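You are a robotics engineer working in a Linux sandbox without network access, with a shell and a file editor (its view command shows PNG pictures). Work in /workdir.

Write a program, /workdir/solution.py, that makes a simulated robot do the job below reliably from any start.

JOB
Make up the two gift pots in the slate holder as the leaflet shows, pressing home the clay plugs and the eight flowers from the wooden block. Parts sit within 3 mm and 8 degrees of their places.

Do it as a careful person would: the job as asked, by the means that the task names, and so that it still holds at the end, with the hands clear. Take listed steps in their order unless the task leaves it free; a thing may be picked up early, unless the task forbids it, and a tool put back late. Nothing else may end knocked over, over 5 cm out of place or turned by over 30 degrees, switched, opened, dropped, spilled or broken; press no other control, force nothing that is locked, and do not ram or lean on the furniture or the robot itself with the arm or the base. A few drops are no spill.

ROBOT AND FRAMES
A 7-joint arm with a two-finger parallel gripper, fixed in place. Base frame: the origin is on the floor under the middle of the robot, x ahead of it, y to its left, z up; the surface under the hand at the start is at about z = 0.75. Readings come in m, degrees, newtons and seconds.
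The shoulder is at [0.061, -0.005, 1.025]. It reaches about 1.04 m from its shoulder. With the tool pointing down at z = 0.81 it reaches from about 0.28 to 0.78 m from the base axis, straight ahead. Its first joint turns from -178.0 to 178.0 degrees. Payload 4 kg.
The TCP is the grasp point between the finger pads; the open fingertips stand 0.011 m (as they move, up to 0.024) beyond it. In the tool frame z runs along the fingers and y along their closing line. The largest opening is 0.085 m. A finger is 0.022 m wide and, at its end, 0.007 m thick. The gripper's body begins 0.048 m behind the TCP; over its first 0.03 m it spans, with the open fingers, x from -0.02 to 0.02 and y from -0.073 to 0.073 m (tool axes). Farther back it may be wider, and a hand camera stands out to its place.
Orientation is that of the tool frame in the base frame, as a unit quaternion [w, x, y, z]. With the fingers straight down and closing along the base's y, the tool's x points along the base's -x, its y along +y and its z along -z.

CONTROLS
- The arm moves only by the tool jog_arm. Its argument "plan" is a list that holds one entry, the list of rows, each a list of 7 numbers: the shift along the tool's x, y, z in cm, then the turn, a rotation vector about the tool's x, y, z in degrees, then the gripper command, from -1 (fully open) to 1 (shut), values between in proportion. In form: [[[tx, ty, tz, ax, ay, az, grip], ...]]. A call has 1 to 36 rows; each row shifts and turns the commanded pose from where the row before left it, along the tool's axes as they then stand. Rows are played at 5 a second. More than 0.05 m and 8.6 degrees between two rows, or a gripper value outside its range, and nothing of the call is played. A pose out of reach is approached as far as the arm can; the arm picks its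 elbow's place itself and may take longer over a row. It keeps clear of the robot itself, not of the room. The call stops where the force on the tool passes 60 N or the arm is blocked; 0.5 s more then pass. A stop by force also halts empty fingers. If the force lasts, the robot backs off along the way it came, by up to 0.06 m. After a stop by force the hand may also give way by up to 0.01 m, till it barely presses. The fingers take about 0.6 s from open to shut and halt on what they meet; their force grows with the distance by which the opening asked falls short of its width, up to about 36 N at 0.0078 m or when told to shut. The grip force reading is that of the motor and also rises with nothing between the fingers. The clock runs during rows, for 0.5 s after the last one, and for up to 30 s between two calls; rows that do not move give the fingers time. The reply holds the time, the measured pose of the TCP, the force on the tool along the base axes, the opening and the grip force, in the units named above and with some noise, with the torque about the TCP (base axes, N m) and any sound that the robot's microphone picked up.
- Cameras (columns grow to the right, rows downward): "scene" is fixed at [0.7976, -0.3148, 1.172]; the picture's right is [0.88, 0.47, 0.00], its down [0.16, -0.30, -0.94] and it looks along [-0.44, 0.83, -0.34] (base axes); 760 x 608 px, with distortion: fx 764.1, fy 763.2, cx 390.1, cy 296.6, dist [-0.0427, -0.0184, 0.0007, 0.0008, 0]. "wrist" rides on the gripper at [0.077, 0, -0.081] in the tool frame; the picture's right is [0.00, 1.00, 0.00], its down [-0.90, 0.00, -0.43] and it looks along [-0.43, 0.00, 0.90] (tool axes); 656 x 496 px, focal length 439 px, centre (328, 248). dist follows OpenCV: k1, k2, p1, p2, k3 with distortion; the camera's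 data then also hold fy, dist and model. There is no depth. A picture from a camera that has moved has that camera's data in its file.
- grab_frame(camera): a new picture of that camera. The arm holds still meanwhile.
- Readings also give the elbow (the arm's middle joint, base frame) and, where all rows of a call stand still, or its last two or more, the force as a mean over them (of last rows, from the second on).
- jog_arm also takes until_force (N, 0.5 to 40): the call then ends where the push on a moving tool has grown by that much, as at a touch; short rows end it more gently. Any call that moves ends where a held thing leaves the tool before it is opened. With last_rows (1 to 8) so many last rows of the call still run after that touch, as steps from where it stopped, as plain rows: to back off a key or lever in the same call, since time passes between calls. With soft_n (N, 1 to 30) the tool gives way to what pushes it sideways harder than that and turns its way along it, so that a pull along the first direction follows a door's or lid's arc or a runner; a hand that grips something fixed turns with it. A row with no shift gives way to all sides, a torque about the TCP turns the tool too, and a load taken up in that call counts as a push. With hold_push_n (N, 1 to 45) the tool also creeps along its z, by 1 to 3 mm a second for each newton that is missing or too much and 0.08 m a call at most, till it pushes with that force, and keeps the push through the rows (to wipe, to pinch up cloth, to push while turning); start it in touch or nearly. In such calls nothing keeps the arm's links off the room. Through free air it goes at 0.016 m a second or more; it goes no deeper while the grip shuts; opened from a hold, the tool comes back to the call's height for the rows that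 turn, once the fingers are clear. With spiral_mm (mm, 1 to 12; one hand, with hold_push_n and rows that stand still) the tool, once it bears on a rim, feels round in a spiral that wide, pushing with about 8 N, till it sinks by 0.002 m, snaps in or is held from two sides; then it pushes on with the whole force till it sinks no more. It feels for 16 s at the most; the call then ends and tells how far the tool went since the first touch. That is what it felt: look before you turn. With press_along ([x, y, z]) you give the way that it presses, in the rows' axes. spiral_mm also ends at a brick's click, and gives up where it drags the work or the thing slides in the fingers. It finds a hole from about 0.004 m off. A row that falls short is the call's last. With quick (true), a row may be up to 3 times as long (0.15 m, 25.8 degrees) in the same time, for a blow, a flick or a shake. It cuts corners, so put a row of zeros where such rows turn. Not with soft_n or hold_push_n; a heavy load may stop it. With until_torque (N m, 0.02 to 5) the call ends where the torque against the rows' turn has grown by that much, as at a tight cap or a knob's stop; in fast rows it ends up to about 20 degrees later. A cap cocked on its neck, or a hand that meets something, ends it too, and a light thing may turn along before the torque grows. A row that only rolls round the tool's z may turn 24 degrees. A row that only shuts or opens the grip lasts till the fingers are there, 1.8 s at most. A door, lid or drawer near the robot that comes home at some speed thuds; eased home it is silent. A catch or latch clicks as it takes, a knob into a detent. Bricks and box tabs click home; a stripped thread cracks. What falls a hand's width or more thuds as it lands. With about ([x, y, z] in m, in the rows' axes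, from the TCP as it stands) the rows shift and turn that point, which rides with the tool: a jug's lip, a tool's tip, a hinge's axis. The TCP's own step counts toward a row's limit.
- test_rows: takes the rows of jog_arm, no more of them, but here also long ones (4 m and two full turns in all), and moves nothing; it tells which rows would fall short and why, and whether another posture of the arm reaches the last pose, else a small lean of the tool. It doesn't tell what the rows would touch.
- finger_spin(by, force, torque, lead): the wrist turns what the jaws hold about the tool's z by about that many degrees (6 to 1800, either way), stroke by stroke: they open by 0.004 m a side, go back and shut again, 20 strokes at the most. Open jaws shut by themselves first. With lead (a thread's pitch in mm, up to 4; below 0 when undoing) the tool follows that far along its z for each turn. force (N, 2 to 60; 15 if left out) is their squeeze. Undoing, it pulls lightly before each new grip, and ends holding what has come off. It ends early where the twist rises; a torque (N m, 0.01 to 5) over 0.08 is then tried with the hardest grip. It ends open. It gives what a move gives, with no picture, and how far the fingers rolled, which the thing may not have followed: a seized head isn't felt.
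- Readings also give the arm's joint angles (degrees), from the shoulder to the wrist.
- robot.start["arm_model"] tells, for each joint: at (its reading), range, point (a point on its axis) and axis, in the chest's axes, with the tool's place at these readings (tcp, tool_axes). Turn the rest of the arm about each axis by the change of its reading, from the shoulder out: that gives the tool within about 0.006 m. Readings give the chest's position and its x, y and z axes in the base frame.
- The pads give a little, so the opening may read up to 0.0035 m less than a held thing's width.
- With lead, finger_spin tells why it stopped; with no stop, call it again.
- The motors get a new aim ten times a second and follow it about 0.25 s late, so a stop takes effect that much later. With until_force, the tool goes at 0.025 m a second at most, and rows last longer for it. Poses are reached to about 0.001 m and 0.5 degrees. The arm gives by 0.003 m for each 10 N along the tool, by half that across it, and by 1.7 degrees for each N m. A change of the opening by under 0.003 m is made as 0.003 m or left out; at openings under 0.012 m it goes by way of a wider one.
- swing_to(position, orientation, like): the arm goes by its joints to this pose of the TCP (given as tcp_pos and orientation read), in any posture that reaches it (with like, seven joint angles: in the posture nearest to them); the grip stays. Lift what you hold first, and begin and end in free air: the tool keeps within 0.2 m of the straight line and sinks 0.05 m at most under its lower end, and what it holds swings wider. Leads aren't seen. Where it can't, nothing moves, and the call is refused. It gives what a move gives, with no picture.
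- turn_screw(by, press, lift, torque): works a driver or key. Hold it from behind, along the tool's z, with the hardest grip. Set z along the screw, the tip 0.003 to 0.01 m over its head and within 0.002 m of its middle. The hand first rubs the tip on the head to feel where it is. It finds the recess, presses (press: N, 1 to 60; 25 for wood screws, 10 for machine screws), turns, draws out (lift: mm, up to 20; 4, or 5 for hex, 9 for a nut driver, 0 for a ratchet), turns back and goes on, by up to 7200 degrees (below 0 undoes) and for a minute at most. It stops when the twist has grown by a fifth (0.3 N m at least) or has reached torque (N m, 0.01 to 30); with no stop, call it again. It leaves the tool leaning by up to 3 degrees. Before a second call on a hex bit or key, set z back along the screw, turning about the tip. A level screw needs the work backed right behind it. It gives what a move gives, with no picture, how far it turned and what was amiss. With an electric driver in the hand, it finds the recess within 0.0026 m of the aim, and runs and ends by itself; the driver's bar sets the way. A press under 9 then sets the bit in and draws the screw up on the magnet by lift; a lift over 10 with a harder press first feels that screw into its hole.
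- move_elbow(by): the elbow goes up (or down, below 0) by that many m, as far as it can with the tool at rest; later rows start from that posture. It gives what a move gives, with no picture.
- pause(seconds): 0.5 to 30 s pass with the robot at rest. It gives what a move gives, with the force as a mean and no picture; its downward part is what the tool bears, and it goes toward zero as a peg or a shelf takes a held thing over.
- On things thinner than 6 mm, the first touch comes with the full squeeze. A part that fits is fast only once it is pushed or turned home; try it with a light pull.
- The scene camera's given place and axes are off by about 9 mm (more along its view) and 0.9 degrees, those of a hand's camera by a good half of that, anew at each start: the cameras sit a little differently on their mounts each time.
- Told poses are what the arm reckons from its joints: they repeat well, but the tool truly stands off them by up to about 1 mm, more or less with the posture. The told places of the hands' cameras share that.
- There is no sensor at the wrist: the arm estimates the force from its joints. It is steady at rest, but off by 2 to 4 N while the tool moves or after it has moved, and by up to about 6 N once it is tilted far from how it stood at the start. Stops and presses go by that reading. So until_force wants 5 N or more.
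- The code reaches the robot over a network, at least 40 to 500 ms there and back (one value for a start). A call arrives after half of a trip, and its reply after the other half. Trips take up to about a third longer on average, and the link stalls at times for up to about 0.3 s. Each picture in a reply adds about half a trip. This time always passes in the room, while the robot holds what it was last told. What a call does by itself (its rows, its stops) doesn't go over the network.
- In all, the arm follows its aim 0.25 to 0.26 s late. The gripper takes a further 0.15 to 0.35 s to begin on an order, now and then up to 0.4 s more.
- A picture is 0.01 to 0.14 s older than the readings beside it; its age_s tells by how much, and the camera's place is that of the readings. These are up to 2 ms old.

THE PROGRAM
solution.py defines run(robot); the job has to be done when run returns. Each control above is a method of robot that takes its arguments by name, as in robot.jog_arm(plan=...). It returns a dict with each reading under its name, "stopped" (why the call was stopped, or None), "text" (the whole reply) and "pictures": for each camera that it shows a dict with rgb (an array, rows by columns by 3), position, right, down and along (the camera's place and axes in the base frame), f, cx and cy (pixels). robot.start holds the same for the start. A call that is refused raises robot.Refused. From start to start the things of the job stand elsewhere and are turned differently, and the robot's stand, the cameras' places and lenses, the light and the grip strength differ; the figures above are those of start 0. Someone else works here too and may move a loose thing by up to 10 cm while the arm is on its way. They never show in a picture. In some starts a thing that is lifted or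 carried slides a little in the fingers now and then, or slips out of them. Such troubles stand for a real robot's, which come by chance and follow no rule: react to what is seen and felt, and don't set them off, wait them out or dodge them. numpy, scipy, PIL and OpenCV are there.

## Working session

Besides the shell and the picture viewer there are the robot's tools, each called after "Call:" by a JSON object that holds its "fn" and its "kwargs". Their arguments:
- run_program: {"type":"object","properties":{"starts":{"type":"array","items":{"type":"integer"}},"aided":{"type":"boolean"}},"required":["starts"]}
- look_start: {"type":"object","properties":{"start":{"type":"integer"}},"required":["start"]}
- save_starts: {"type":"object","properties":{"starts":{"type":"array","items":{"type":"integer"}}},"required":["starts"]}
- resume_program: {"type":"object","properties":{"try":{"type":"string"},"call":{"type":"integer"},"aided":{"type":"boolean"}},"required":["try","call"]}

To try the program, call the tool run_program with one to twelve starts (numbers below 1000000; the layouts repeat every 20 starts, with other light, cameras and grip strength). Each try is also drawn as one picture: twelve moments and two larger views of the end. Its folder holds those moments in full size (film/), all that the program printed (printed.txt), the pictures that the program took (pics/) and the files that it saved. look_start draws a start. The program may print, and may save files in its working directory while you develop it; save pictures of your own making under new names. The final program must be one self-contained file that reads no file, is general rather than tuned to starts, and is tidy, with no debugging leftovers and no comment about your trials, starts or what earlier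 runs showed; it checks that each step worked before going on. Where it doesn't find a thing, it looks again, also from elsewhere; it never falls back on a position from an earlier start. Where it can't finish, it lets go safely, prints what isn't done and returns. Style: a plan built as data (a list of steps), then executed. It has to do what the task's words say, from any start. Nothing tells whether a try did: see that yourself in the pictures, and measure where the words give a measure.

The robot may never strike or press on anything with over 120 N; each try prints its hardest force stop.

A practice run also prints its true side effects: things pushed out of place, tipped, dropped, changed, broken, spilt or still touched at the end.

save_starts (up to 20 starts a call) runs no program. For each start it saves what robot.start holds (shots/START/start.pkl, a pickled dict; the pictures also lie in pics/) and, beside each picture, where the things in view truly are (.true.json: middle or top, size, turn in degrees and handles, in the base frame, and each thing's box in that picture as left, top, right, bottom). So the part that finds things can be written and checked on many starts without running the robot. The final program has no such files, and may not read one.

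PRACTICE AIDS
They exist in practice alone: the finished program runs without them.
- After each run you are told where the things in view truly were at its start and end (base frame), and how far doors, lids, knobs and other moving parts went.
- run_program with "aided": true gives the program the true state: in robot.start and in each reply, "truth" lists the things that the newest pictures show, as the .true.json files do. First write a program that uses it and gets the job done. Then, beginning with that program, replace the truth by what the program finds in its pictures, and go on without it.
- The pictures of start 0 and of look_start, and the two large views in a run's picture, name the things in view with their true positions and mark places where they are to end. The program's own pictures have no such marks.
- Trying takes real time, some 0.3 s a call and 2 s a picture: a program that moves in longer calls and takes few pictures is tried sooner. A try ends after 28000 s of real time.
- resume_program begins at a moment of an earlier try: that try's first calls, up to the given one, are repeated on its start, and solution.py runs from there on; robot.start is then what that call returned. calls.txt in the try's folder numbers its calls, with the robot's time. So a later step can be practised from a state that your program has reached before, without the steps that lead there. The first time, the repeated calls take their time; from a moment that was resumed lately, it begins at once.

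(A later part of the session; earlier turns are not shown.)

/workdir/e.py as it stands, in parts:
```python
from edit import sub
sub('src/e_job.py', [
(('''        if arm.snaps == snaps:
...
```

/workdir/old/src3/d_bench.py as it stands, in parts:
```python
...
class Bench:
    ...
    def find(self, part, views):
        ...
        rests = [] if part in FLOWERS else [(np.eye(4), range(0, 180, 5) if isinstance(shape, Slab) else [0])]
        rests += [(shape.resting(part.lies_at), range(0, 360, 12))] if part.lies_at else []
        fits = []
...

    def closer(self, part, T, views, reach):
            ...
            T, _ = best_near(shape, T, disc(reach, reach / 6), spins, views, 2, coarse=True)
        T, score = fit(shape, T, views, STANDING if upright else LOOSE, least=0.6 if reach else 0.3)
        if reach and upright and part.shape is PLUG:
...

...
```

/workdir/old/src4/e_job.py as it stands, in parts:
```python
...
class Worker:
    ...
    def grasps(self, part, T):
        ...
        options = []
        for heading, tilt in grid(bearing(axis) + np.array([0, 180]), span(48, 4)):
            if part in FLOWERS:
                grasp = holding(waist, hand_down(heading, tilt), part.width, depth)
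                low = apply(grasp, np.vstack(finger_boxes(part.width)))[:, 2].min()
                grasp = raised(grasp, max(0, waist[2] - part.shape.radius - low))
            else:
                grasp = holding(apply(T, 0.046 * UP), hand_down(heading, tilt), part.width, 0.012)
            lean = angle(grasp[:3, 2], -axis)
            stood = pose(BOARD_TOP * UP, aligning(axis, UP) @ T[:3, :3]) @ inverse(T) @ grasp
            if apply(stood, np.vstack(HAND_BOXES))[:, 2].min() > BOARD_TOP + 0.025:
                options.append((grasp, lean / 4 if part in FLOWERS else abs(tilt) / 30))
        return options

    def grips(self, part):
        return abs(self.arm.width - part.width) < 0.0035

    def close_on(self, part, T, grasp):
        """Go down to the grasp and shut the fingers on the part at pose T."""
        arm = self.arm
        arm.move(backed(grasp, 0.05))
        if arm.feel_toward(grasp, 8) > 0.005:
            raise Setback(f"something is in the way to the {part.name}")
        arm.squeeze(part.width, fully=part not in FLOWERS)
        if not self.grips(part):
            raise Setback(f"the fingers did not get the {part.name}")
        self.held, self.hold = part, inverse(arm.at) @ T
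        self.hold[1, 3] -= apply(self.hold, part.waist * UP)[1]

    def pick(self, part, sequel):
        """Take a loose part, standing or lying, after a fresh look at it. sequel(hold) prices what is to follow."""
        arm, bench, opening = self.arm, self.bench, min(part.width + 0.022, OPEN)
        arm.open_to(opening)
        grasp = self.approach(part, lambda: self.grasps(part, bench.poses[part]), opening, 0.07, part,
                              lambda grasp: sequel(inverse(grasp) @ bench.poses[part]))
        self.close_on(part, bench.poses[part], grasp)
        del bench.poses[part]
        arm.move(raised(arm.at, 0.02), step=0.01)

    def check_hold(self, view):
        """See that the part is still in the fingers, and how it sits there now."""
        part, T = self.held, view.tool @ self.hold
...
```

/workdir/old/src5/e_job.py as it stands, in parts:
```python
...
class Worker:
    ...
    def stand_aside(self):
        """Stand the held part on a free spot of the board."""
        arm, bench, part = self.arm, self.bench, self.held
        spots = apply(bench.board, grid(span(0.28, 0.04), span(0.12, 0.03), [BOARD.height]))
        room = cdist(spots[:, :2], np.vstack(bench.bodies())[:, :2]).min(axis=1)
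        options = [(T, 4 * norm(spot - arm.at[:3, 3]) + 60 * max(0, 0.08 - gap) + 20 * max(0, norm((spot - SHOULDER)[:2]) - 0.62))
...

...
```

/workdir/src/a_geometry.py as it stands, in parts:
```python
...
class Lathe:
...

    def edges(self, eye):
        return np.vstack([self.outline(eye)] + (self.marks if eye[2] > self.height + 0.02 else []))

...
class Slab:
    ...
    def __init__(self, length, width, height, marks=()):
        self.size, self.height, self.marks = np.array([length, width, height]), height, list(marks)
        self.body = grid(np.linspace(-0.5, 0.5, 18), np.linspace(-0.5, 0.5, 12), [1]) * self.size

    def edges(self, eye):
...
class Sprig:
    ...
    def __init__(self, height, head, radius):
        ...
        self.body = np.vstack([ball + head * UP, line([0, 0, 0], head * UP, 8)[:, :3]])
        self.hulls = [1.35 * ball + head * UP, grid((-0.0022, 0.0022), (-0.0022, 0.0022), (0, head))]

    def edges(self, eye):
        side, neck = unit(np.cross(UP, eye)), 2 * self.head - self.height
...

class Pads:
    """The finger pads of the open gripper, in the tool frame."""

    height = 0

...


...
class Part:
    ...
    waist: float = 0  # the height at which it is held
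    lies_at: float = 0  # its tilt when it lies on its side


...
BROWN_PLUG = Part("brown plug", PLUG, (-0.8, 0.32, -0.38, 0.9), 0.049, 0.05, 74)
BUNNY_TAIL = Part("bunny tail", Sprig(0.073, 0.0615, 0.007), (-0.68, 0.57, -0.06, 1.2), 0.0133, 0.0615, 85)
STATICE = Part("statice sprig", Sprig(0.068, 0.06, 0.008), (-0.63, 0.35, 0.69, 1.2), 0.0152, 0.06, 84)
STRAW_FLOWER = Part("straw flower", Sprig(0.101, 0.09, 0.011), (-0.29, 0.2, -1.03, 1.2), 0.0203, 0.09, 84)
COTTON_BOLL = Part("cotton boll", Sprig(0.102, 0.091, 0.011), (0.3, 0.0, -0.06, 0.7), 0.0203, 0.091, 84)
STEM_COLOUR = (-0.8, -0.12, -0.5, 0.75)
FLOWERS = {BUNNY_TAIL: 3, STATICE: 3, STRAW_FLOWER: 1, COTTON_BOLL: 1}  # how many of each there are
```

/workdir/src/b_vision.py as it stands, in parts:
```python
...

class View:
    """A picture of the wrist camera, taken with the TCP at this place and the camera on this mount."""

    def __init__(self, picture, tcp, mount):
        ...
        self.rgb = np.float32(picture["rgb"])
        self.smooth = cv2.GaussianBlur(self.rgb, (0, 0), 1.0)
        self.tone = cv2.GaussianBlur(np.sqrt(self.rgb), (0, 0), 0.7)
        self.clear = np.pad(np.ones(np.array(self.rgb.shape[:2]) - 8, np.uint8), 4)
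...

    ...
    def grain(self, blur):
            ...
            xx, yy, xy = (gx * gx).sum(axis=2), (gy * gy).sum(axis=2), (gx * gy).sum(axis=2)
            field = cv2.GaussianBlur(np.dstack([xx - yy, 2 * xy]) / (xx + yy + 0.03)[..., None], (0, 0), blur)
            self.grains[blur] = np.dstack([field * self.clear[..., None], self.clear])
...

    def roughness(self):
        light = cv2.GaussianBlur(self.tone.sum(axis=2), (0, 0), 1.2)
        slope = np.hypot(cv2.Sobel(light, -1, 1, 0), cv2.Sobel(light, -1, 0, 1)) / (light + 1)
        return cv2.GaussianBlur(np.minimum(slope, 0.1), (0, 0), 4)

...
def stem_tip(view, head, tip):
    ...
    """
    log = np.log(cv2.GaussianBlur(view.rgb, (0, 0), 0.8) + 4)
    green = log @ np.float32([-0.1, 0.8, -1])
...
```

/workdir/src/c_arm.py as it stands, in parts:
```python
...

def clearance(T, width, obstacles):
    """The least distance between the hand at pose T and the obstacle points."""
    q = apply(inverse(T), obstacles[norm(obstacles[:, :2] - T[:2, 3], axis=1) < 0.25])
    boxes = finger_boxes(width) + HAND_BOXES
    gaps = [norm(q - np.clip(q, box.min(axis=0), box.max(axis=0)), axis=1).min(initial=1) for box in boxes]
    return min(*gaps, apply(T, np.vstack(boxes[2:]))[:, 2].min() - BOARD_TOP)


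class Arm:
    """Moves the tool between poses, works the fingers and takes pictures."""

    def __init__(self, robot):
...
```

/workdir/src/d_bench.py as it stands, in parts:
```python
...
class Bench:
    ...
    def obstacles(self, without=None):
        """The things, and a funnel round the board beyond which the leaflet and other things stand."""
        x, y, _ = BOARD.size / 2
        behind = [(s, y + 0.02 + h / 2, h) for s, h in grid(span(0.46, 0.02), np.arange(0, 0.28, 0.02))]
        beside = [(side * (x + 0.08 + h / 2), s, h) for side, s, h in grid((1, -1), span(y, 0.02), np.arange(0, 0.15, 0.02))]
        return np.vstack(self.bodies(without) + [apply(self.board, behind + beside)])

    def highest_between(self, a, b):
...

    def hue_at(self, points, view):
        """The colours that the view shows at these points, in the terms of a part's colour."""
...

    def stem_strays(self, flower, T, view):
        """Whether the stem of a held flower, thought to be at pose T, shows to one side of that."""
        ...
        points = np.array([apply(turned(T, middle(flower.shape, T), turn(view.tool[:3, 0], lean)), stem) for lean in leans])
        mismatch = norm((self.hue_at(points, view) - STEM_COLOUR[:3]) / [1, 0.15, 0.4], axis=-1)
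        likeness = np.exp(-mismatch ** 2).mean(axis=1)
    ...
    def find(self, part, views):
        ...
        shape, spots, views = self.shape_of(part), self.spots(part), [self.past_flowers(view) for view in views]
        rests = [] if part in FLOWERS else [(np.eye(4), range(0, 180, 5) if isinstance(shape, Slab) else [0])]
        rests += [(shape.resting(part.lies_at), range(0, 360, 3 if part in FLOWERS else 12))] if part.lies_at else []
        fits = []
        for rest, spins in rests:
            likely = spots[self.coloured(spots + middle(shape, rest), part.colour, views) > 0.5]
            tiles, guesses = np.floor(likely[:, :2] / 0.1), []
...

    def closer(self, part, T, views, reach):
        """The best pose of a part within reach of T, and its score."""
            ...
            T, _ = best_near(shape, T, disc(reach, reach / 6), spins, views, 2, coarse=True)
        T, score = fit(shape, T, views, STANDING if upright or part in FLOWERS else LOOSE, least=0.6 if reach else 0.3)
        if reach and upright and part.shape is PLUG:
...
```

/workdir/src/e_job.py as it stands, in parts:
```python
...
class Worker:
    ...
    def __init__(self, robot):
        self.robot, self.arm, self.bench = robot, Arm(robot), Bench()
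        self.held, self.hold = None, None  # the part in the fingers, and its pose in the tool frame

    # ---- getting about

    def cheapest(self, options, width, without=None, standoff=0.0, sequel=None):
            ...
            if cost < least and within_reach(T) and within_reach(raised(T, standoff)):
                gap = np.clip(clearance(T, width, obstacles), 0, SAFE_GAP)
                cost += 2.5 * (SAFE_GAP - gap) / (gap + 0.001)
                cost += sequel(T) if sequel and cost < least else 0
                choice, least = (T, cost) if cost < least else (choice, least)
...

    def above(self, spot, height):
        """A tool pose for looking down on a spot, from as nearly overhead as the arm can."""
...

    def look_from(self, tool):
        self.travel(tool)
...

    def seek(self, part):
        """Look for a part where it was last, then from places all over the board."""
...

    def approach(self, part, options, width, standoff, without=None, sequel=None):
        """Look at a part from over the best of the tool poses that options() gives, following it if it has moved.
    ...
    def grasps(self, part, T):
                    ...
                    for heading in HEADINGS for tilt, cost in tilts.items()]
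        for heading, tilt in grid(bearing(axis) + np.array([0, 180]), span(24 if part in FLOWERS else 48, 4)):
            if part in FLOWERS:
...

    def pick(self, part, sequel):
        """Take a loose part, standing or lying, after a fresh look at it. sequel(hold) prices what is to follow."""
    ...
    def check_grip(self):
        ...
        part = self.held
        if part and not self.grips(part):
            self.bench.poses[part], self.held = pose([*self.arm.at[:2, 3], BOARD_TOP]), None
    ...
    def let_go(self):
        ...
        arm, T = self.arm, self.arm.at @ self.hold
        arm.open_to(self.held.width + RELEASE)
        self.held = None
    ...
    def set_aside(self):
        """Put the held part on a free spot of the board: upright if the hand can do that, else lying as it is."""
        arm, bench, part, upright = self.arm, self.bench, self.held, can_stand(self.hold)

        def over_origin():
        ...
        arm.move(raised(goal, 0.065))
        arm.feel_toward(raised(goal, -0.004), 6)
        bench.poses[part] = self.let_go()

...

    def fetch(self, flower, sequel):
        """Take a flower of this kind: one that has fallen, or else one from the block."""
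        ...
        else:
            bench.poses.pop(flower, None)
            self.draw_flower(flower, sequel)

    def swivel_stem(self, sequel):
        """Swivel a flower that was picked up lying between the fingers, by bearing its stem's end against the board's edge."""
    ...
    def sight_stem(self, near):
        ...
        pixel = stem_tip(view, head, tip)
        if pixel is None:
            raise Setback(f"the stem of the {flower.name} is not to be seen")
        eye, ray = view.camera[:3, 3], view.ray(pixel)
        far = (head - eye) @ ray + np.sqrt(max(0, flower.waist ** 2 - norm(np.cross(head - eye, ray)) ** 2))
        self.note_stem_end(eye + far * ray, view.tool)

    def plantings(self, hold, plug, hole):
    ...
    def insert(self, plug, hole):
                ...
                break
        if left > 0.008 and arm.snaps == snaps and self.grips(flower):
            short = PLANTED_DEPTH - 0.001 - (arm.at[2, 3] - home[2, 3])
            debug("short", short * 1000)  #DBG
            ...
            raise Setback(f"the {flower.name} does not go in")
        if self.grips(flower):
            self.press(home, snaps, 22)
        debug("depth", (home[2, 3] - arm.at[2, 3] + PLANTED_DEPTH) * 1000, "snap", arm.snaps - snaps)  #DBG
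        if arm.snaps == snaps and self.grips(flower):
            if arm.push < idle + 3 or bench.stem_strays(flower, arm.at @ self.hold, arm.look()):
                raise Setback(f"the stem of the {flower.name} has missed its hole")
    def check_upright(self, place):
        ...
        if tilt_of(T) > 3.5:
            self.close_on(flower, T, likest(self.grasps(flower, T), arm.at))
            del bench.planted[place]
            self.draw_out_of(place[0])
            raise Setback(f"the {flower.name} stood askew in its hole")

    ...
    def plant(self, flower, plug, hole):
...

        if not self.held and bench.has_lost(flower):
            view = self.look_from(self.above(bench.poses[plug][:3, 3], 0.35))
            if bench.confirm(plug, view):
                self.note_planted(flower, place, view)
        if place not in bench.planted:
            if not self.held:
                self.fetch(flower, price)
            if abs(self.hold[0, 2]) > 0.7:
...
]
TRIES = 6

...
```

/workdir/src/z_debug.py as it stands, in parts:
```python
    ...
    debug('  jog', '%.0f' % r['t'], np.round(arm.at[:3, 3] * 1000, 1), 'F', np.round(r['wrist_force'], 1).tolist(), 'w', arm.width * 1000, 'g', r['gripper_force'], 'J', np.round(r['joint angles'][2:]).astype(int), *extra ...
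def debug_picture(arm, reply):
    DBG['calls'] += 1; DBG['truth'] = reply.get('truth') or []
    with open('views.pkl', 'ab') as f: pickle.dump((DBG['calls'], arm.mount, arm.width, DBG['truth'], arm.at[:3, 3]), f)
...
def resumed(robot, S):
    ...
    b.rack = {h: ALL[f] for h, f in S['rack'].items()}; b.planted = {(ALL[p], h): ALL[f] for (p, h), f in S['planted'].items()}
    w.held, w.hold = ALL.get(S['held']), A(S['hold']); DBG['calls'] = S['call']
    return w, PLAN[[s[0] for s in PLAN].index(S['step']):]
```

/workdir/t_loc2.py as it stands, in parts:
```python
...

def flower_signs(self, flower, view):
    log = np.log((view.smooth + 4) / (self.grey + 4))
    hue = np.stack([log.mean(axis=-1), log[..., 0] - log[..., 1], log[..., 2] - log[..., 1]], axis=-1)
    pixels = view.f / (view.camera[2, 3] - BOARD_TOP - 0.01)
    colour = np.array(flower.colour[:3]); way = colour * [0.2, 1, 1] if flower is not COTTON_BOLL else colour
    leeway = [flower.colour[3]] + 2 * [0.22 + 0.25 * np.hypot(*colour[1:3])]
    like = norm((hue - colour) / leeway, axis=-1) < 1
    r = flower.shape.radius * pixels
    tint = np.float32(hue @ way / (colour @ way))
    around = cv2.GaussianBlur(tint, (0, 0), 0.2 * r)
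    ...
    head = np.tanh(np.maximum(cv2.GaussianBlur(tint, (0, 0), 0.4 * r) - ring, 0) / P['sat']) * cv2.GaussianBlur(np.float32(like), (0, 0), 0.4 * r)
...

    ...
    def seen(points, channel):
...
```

```bash
cd /workdir && python3 - <<'EOF'
from edit import sub
sub('src/a_geometry.py', [
('''        self.body = grid(np.linspace(-0.5, 0.5, 18), np.linspace(-0.5, 0.5, 12), [1]) * self.size
''', '''        solid = grid(*[np.linspace(-0.5, 0.5, int(side / 0.006)) for side in (length, width)], (0.3, 0.65, 1))
        self.body = solid[(np.abs(solid[:, :2]) == 0.5).any(axis=1) | (solid[:, 2] == 1)] * self.size
'''),
(('''    def edges(self, eye):
        side, neck''', '''

class Pads'''), ''),
('''        self.hulls = [1.35 * ball + head * UP, grid((-0.0022, 0.0022), (-0.0022, 0.0022), (0, head))]

''', '''        self.hulls = [1.35 * ball + head * UP, grid((-0.0022, 0.0022), (-0.0022, 0.0022), (0, head))]
'''),
('0.0133, 0.0615, 85)', '0.0133, 0.0615)'), ('0.0152, 0.06, 84)', '0.0152, 0.06)'), ('0.0203, 0.09, 84)', '0.0203, 0.09)'), ('0.0203, 0.091, 84)', '0.0203, 0.091)'),
('STEM_COLOUR = (-0.8, -0.12, -0.5, 0.75)', 'STEM_COLOUR, STEM_WIDTH = (-0.8, -0.12, -0.5), 0.003'),
('''    lies_at: float = 0  # its tilt when it lies on its side
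''', '''    lies_at: float = 0  # the tilt of a pot or plug that lies on its side

    def matches(self, hue):
        leeway = [self.colour[3]] + 2 * [0.22 + 0.25 * np.hypot(*self.colour[1:3])]
        return norm((hue - self.colour[:3]) / leeway, axis=-1) < 1
'''),
])
sub('src/c_arm.py', [
(('''def clearance(''', '''

class Arm'''), '''def clearance(T, width, obstacles):
    """The least distance between the hand at pose T and the obstacle points; below 0 if they reach into it."""
    q = apply(inverse(T), obstacles[norm(obstacles[:, :2] - T[:2, 3], axis=1) < 0.25])
    boxes = finger_boxes(width) + HAND_BOXES
    gaps = [apply(T, np.vstack(boxes[2:]))[:, 2].min() - BOARD_TOP]
    for box in boxes:
        out = np.maximum(box.min(axis=0) - q, q - box.max(axis=0))
        gaps.append((norm(np.maximum(out, 0), axis=1) + np.minimum(out.max(axis=1), 0)).min(initial=1))
    return min(gaps)
'''),
])
sub('src/d_bench.py', [
('''        """The things, and a funnel round the board beyond which the leaflet and other things stand."""''',
 '''        """The things, and a funnel round the board beyond which the leaflet and other things stand.

        What the part that is left out lies on is not among them.
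        """'''),
('''        return np.vstack(self.bodies(without) + [apply(self.board, behind + beside)])
''', '''        points = np.vstack(self.bodies(without) + [apply(self.board, behind + beside)])
        return points[points[:, 2] > (self.floor_under(without) + 0.004 if without in self.poses else 0)]

    def floor_under(self, part):
        return apply(self.poses[part], part.shape.body)[:, 2].min()
'''),
(('''    def hue_at(''', '''    def stem_strays'''), '''    def hue(self, rgb):
        """Colours in the terms of a part's colour."""
        log = np.log((rgb + 4) / (self.grey + 4))
        return np.stack([log.mean(axis=-1), log[..., 0] - log[..., 1], log[..., 2] - log[..., 1]], axis=-1)

    def hue_at(self, points, view):
        return self.hue(sample(view.smooth, view.project(points)))

    def coloured(self, points, part, views):
        """For each point the share of the views in which it has the part's colour."""
        shown = np.array([view.shows(view.project(points)) for view in views])
        match = np.array([part.matches(self.hue_at(points, view)) for view in views])
        return (shown & match).sum(axis=0) / np.maximum(shown.sum(axis=0), 1)

    def has_colour(self, part, T, views):
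        """The share of the part at pose T that has its colour."""
        if part in FLOWERS:
            return self.coloured(middle(part.shape, T) + disc(0.004, 0.002), part, views).mean()
        return self.coloured(apply(T, part.shape.height * 0.8 * UP) + disc(0.012, 0.006), part, views).mean()

'''),
("STEM_COLOUR[:3]) / [1, 0.15, 0.4]", "STEM_COLOUR) / [1, 0.15, 0.4]"),
("rests = [] if part in FLOWERS else [(np.eye(4)", "rests = [(np.eye(4)"),
("range(0, 360, 3 if part in FLOWERS else 12)", "range(0, 360, 12)"),
("middle(shape, rest), part.colour, views)", "middle(shape, rest), part, views)"),
("STANDING if upright or part in FLOWERS else LOOSE", "STANDING if upright else LOOSE"),
('''    def closer(self''', '''    def flower_signs(self, flower, view):
        """For each pixel how much it is like the middle of this flower's head and like a stem, and whether it counts."""
        hue, colour = np.float32(self.hue(view.smooth)), np.array(flower.colour[:3])
        pixels = view.f / (view.camera[2, 3] - BOARD_TOP - 0.01)  # to the metre
        radius, reach = flower.shape.radius * pixels, 1.6 * (flower.shape.height - flower.waist) * pixels
        weights = colour * ([1, 1, 1] if flower is COTTON_BOLL else [0.2, 1, 1])
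        tint = blurred(hue @ weights / (colour @ weights), 0.2 * radius)
        ring = [np.roll(tint, np.round(point[:2]).astype(int), axis=(0, 1)) for point in circle([0, 0, 0], reach, 12)]
        contrast = np.maximum(blurred(tint, 0.35 * radius) - np.sort(ring, axis=0)[-4], 0)
        head = np.tanh(contrast / 0.35) * blurred(flower.matches(hue), 0.4 * radius)
        kernel = cv2.getStructuringElement(cv2.MORPH_ELLIPSE, (int(0.008 * pixels) | 1,) * 2)
        ridge = cv2.morphologyEx(hue @ np.float32([-0.3, -1, -1]), cv2.MORPH_TOPHAT, kernel)
        stem = blurred(np.minimum(ridge / 0.3, 1), 0.0008 * pixels)
        head *= 0.5 + 0.5 * np.minimum(1.5 * cv2.dilate(stem, kernel, iterations=5), 1)
        return np.dstack([head, stem, np.ones_like(stem)]) * view.clear[..., None]

    def find_flower(self, flower, views, least):
        """Search for a fallen flower, which may lie or lean in any way: heads that two views agree on, then their stems."""
        signs = [self.flower_signs(flower, self.past_flowers(view)) for view in views]
        length, chance = flower.waist, np.random.default_rng(0)
        along = np.r_[np.linspace(flower.shape.height - length + 0.004, length - 0.002, 14), length + 0.002]

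        def seen(points, sign):
            total = sum(sample(image, view.project(points)) for image, view in zip(signs, views))
            return total[..., sign] / np.maximum(total[..., 2], 2)

        def best_of(heads, axes):
            stem = seen(heads[:, None] - axes[:, None] * along[:, None], 1)
            merit = seen(heads, 0) * (0.85 * stem[:, :-2].mean(axis=1) + 0.15 * (stem[:, -2] - stem[:, -1]))
            return heads[merit.argmax()], axes[merit.argmax()], merit.max()

        space = grid(span(0.49, 0.005), span(0.24, 0.005), np.arange(0.005, 0.17, 0.005))
        space = apply(self.board, space[(np.abs(space) < BOARD.size / 2)[:, :2].all(axis=1) | (space[:, 2] < 0.025)])
        space = space[np.argsort(-seen(space, 0))[:20000]]
        fits = []
        while len(space) and len(fits) < 30:
            head, axes = space[0], unit(chance.normal(size=(8000, 3)))
            space, axes = space[norm(space - head, axis=1) > 0.012], axes[axes[:, 2] * length < head[2] - TABLE_TOP + 0.005]
            head, axis, score = best_of(head + 0 * axes, axes)
            for spread in np.geomspace(0.003, 0.0003, 12):
                at_head, at_tip = chance.normal(0, spread, (2, 500, 3))
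                head, axis, score = best_of(head + at_head, unit(axis * length + at_head - at_tip))
            fits.append((pose(head - axis * length, aligning(UP, axis)), score))
        (T, score), = best(fits, 1)
        debug_fit(self, flower, T, score, views[0])  #DBG
        if score > least:
            self.poses[flower] = T
        return score > least

    def closer(self'''),
])
sub('src/b_vision.py', [
('''class View:''', '''def blurred(image, sigma):
    return cv2.GaussianBlur(np.float32(image), (0, 0), sigma)


class View:'''),
("cv2.GaussianBlur(self.rgb, (0, 0), 1.0)", "blurred(self.rgb, 1.0)"),
("cv2.GaussianBlur(np.sqrt(self.rgb), (0, 0), 0.7)", "blurred(np.sqrt(self.rgb), 0.7)"),
("cv2.GaussianBlur(np.dstack([xx - yy, 2 * xy]) / (xx + yy + 0.03)[..., None], (0, 0), blur)", "blurred(np.dstack([xx - yy, 2 * xy]) / (xx + yy + 0.03)[..., None], blur)"),
("cv2.GaussianBlur(self.tone.sum(axis=2), (0, 0), 1.2)", "blurred(self.tone.sum(axis=2), 1.2)"),
("cv2.GaussianBlur(np.minimum(slope, 0.1), (0, 0), 4)", "blurred(np.minimum(slope, 0.1), 4)"),
("cv2.GaussianBlur(view.rgb, (0, 0), 0.8)", "blurred(view.rgb, 0.8)"),
])
sub('src/e_job.py', [
('''        self.held, self.hold = None, None  # the part in the fingers, and its pose in the tool frame
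''', '''        self.held, self.hold = None, None  # the part in the fingers, and its pose in the tool frame
        self.width = 0  # the opening at which they hold it
'''),
('''                gap = np.clip(clearance(T, width, obstacles), 0, SAFE_GAP)
                cost += 2.5 * (SAFE_GAP - gap) / (gap + 0.001)
''', '''                gap = min(clearance(T, width, obstacles), SAFE_GAP)
                cost += 2.5 * (SAFE_GAP - gap) / (max(gap, 0) + 0.001)
'''),
(('''    def above(self''', '''    def look_from'''), '''    def above(self, spot, height, aside=(0, 0, 0)):
        """A tool pose for looking down on a spot, from as nearly overhead (or this far aside) as the arm can."""
        out = np.r_[spot[:2] - SHOULDER[:2], 0]
        eyes = [SHOULDER + unit(out) * r + aside for r in np.linspace(norm(out), 0.5, 6)]
        return self.vantage([np.r_[eye[:2], BOARD_TOP + height] for eye in eyes], np.r_[spot[:2], BOARD_TOP])

'''),
(('''    def seek(self''', '''    def approach'''), '''    def lookouts(self, part):
        """Where to look for a part: where it was last, then places all over the board."""
        last = [self.bench.poses[part][:3, 3]] if part in self.bench.poses else []
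        spots = apply(self.bench.board, grid((-0.18, -0.36, 0.05, 0.27), (-0.06, 0.1), [0]))
        return last + sorted(spots, key=lambda spot: norm(spot - last[0]) if last else 0)

    def seek(self, part):
        for spot in self.lookouts(part):
            if self.bench.find(part, [self.look_from(self.above(spot, 0.48 if self.held else 0.4))]):
                return
        raise Setback(f"the {part.name} is not to be seen")

    def locate(self, flower):
        """Look for a fallen flower from three sides, first from high up and then closely. True if it is found."""
        bench = self.bench

        def views(spot, height):
            out = unit((spot - SHOULDER) * [1, 1, 0])
            return [self.look_from(self.above(spot, height, turn("z", a) @ out * height / 4)) for a in (70, 180, -70)]

        for spot in self.lookouts(flower):
            if bench.find_flower(flower, views(spot, 0.42), 0.3):
                spot = apply(bench.poses[flower], 0.7 * flower.waist * UP)
                if bench.find_flower(flower, views(spot, 0.27 + (spot[2] - BOARD_TOP) / 2), 0.4):
                    return True
        return False

'''),
(('''        for heading, tilt in grid(bearing(axis) + np.array([0, 180]), span(24 if''', '''    def pick(self'''), '''        for heading, tilt in grid(bearing(axis) + np.array([0, 180]), span(48, 4)):
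            grasp = holding(apply(T, 0.046 * UP), hand_down(heading, tilt), part.width, 0.012)
            options.append((grasp, abs(tilt) / 30 + (0 if can_stand(inverse(grasp) @ T) else 15)))
        return options

    def fallen_grasps(self, flower):
        """Ways to take a fallen flower: across its head, by its stem, and by its head end to end.

        Each is given as the opening that holds it, and tool poses with their costs.
        """
        T, floor = self.bench.poses[flower], self.bench.floor_under(flower)
        head, axis, length = middle(flower.shape, T), T[:3, 2], 2 * (flower.shape.height - flower.waist)

        def way(points, turns, width, depth, extra):
            options = []
            for point in points:
                for heading, tilt in grid(bearing(axis) + np.array(turns), span(24, 6)):
                    grasp = holding(point, hand_down(heading, tilt), width, depth)
                    lowest = apply(grasp, np.vstack(finger_boxes(width)))[:, 2].min()
                    options.append((raised(grasp, max(0, floor - lowest)), extra + abs(tilt) / 4))
            return width, options

        stem = [head - axis * d for d in np.arange(length / 2 + 0.013, flower.waist - 0.01, 0.008)]
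        beside = [head + np.cross(UP, axis) * d for d in span(0.006, 0.003)]
        return [way([head], (0, 180) if tilt_of(T) > 30 else HEADINGS, flower.width, 0.01, 0),
                way(stem, (0, 180), STEM_WIDTH, 0.005, 8), way(beside, (90, -90), length - 0.001, 0.001, 25)]

    def grips(self):
        return abs(self.arm.width - self.width) < min(0.0035, self.width / 2)

    def close_on(self, part, T, grasp, width=None):
        """Go down to the grasp and shut the fingers on the part at pose T."""
        arm, self.width = self.arm, width or part.width
        arm.move(backed(grasp, 0.05))
        if arm.feel_toward(grasp, 8) > 0.005:
            raise Setback(f"something is in the way to the {part.name}")
        arm.centre_on(grasp)
        arm.squeeze(self.width, fully=part not in FLOWERS)
        if not self.grips():
            raise Setback(f"the fingers did not get the {part.name}")
        self.held, self.hold = part, inverse(arm.at) @ T
        self.hold[1, 3] -= apply(self.hold, part.waist * UP)[1]

'''),
("if part and not self.grips(part):", "if part and not self.grips():"),
("arm.open_to(self.held.width + RELEASE)", "arm.open_to(self.width + RELEASE)"),
(('''    def fetch(self''', '''    def swivel_stem'''), '''    def retrieve(self, flower):
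        """Take up a fallen flower across its head. If that cannot be done where it is, it is first laid on a free spot."""
        arm, bench = self.arm, self.bench
        for _ in range(3):
            ways = [(*self.cheapest(options, width + RELEASE, flower, 0.07), width) for width, options in self.fallen_grasps(flower)]
            grasp, _, width = min(ways, key=lambda way: way[1])
            debug("ways", [(round(c, 1), round(w * 1000, 1)) for _, c, w in ways], "tilt", 0 if grasp is None else 180 - tilt_of(grasp))  #DBG
            if grasp is None:
                raise Setback(f"the {flower.name} is out of reach")
            arm.open_to(width + RELEASE)
            self.travel(raised(grasp, 0.07))
            self.close_on(flower, bench.poses[flower], grasp, width)
            del bench.poses[flower]
            arm.move(raised(arm.at, 0.03), step=0.01)
            self.look()  #DBG
            if width > STEM_WIDTH and abs(self.hold[1, 2]) < 0.25:
                return
            self.set_aside()
            if not self.locate(flower):
                break
        raise Setback(f"the {flower.name} cannot be taken by its head")

    def account_for(self, flower, place):
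        """A missing flower may be in the block after all, stand in the hole that it was meant for, or have fallen."""
        bench = self.bench
        self.survey_rack()
        if bench.has_lost(flower):
            view = self.look_from(self.above(bench.poses[HOLDER][:3, 3], 0.35))
            if not bench.confirm(HOLDER, view):
                self.seek(HOLDER)
            if self.locate(flower):
                off = middle(flower.shape, bench.poses[flower]) - middle(flower.shape, bench.in_plug(*place))
                if norm(off[:2]) > 0.004 or off[2] < -0.005:
                    return self.retrieve(flower)
                bench.planted[place] = flower
            elif not self.note_planted(flower, place, view):
                raise Setback(f"the {flower.name} is not to be seen")
        bench.poses.pop(flower, None)

'''),
('''        if pixel is None:
            raise Setback(f"the stem of the {flower.name} is not to be seen")
        eye, ray = view.camera[:3, 3], view.ray(pixel)
        far = (head - eye) @ ray + np.sqrt(max(0, flower.waist ** 2 - norm(np.cross(head - eye, ray)) ** 2))
        self.note_stem_end(eye + far * ray, view.tool)
''', '''        if pixel is not None:
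            eye, ray = view.camera[:3, 3], view.ray(pixel)
            end = eye + ray * ((head - eye) @ ray + np.sqrt(max(0, flower.waist ** 2 - norm(np.cross(head - eye, ray)) ** 2)))
            if angle(end - head, tip - head) < 30:
                return self.note_stem_end(end, view.tool)
        self.set_aside()
        raise Setback(f"the stem of the {flower.name} did not hang as it should")
'''),
("arm.snaps == snaps and self.grips(flower):\n            short", "arm.snaps == snaps and self.grips():\n            short"),
("        if self.grips(flower):\n            self.press", "        if self.grips():\n            self.press"),
("        if arm.snaps == snaps and self.grips(flower):\n            if arm.push", "        if arm.snaps == snaps and self.grips():\n            if arm.push"),
('''            self.close_on(flower, T, likest(self.grasps(flower, T), arm.at))
            del bench.planted[place]
''', '''            del bench.planted[place]
            self.close_on(flower, T, likest(self.grasps(flower, T), arm.at))
'''),
('''            view = self.look_from(self.above(bench.poses[plug][:3, 3], 0.35))
            if bench.confirm(plug, view):
                self.note_planted(flower, place, view)
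''', '''            self.account_for(flower, place)
'''),
("self.fetch(flower, price)", "self.draw_flower(flower, price)"),
('''        arm, bench, part, upright = self.arm, self.bench, self.held, can_stand(self.hold)
''', '''        arm, bench, part = self.arm, self.bench, self.held
        upright = can_stand(self.hold) and part not in FLOWERS
'''),
('''        arm.feel_toward(raised(goal, -0.004), 6)
        bench.poses[part] = self.let_go()''', '''        slack = middle(part.shape, goal @ self.hold)[2] - BOARD_TOP - part.shape.radius if part in FLOWERS else 0
        arm.feel_toward(raised(goal, -0.004 - slack), 6)
        bench.poses[part] = self.let_go()'''),
("TRIES = 6", "TRIES = 8"),
])
sub('src/e_job.py', [
('''        bench.poses.pop(flower, None)

    def swivel''', '''        bench.poses.pop(flower, None)

    def swivel'''),
('''        if not self.held and bench.has_lost(flower):
            self.account''', '''        if not self.held and bench.has_lost(flower):
            self.account'''),
])
sub('src/z_debug.py', [("w.held, w.hold = ALL.get(S['held']), A(S['hold']);", "w.held, w.hold = ALL.get(S['held']), A(S['hold']); w.width = w.held.width if w.held else 0;"),
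("def debug_picture(arm, reply):\n    DBG['calls'] += 1; DBG['truth'] = reply.get('truth') or []", "def debug_picture(arm, reply):\n    DBG['calls'] += 1; DBG['truth'] = reply.get('truth') or []; DBG['recent'] = (DBG.get('recent', []) + [DBG['truth']])[-3:]"),
])
EOF
python3 build.py; sed -n '/^class Sprig/,/^class Pads/p' src/a_geometry.py; grep -n "grips(" src/*.py | wc -l; grep -n "grips(f\|grips(p" src/*.py
```

```text
1671 lines
class Sprig:
    """A thin stem with a round head; head is the height of the head's middle."""

    def __init__(self, height, head, radius):
        self.height, self.head, self.radius = height, head, radius
        ball = unit(grid(*[(-1, 0, 1)] * 3)) * [radius, radius, height - head]
        self.body = np.vstack([ball + head * UP, line([0, 0, 0], head * UP, 8)[:, :3]])
        self.hulls = [1.35 * ball + head * UP, grid((-0.0022, 0.0022), (-0.0022, 0.0022), (0, head))]


class Pads:
6
```

```bash
cd /workdir && ls && wc -l src/*.py && cat hook_drop2.py && cat build.py
```

```text
build.py
collect.py
drift.py
e.py
edit.py
end_check.py
exp.py
final_check.py
h.py
hook_bias.py
hook_drop.py
hook_drop2.py
lib.py
mkexp.py
old
pics
runs
shots
slides.py
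solution.py
src
start0
t_bias.py
t_board.py
t_col.py
t_conf.py
t_drag.py
t_drop.py
t_end.py
t_find.py
t_hand.py
t_hold.py
t_label.py
t_lean.py
t_lean2.py
t_lean3.py
t_lie.py
t_lief.py
t_loc.py
t_loc2.py
t_loc3.py
t_ly.py
t_mask.py
t_mount.py
t_rack.py
t_rack2.py
t_slide.py
t_slide2.py
t_slide3.py
t_tip.py
t_tip2.py
t_told.py
t_yaw.py
t_yaw2.py
t_yaw3.py
t_yaw4.py
t_yaw5.py
t_z.py
util.py
v
  270 src/a_geometry.py
  178 src/b_vision.py
  177 src/c_arm.py
  283 src/d_bench.py
  713 src/e_job.py
   50 src/z_debug.py
 1671 total

_sight = Worker.sight_stem; _dropped = set(); _rng = None; _step = [0]
def _sight_drop(self, near):
    if _step[0] not in _dropped:
        _dropped.add(_step[0])
        s = _rng.uniform(0.1, 1.0)
        p = (1 - s) * self.arm.at[:3, 3] + s * near[:3, 3] + _rng.normal(0, 0.025, 3)
        self.travel(pose([*p[:2], 1.0], self.arm.at[:3, :3]))
        debug('PRACTICE DROP at', p)
        self.arm.open_to(0.04); self.arm.open_to(0.006)
        self.check_grip()
    return _sight(self, near)
Worker.sight_stem = _sight_drop
TRIES = 4
def run(robot):
    global _rng
    _rng = np.random.default_rng(int(abs(robot.start['tcp_pos'][0]) * 1e4) + int(robot.start['pictures']['wrist']['f'] * 100))
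    worker = Worker(robot); bad = []
    for i, step in enumerate(PLAN[:-2]):
        _step[0] = i
        if not carry_out(worker, *step):
            bad.append(step[0])
            if i < 10: break
            FLOWERS[step[2][0]] -= 1
            if worker.held: worker.set_aside()
            worker.bench.poses.pop(step[2][0], None)
    carry_out(worker, "clear the hand", Worker.finish, ())
    print("Not done:", bad)
_print = print
def print(*a, **k):
    if 'slipped' not in str(a[0]) or k: _print(*a, **k)
import sys, glob
final = len(sys.argv) > 1 and sys.argv[1] == 'final'
files = sorted(f for f in glob.glob('src/*.py') if not (final and 'z_debug' in f))
text = ''.join(open(f).read() for f in files)
if final: text = ''.join(l for l in text.splitlines(True) if not l.rstrip().endswith('#DBG'))
elif len(sys.argv) > 1: text += open(sys.argv[1]).read()
open('solution.py', 'w').write(text)
compile(text, 'solution.py', 'exec'); print(len(text.splitlines()), 'lines')
```

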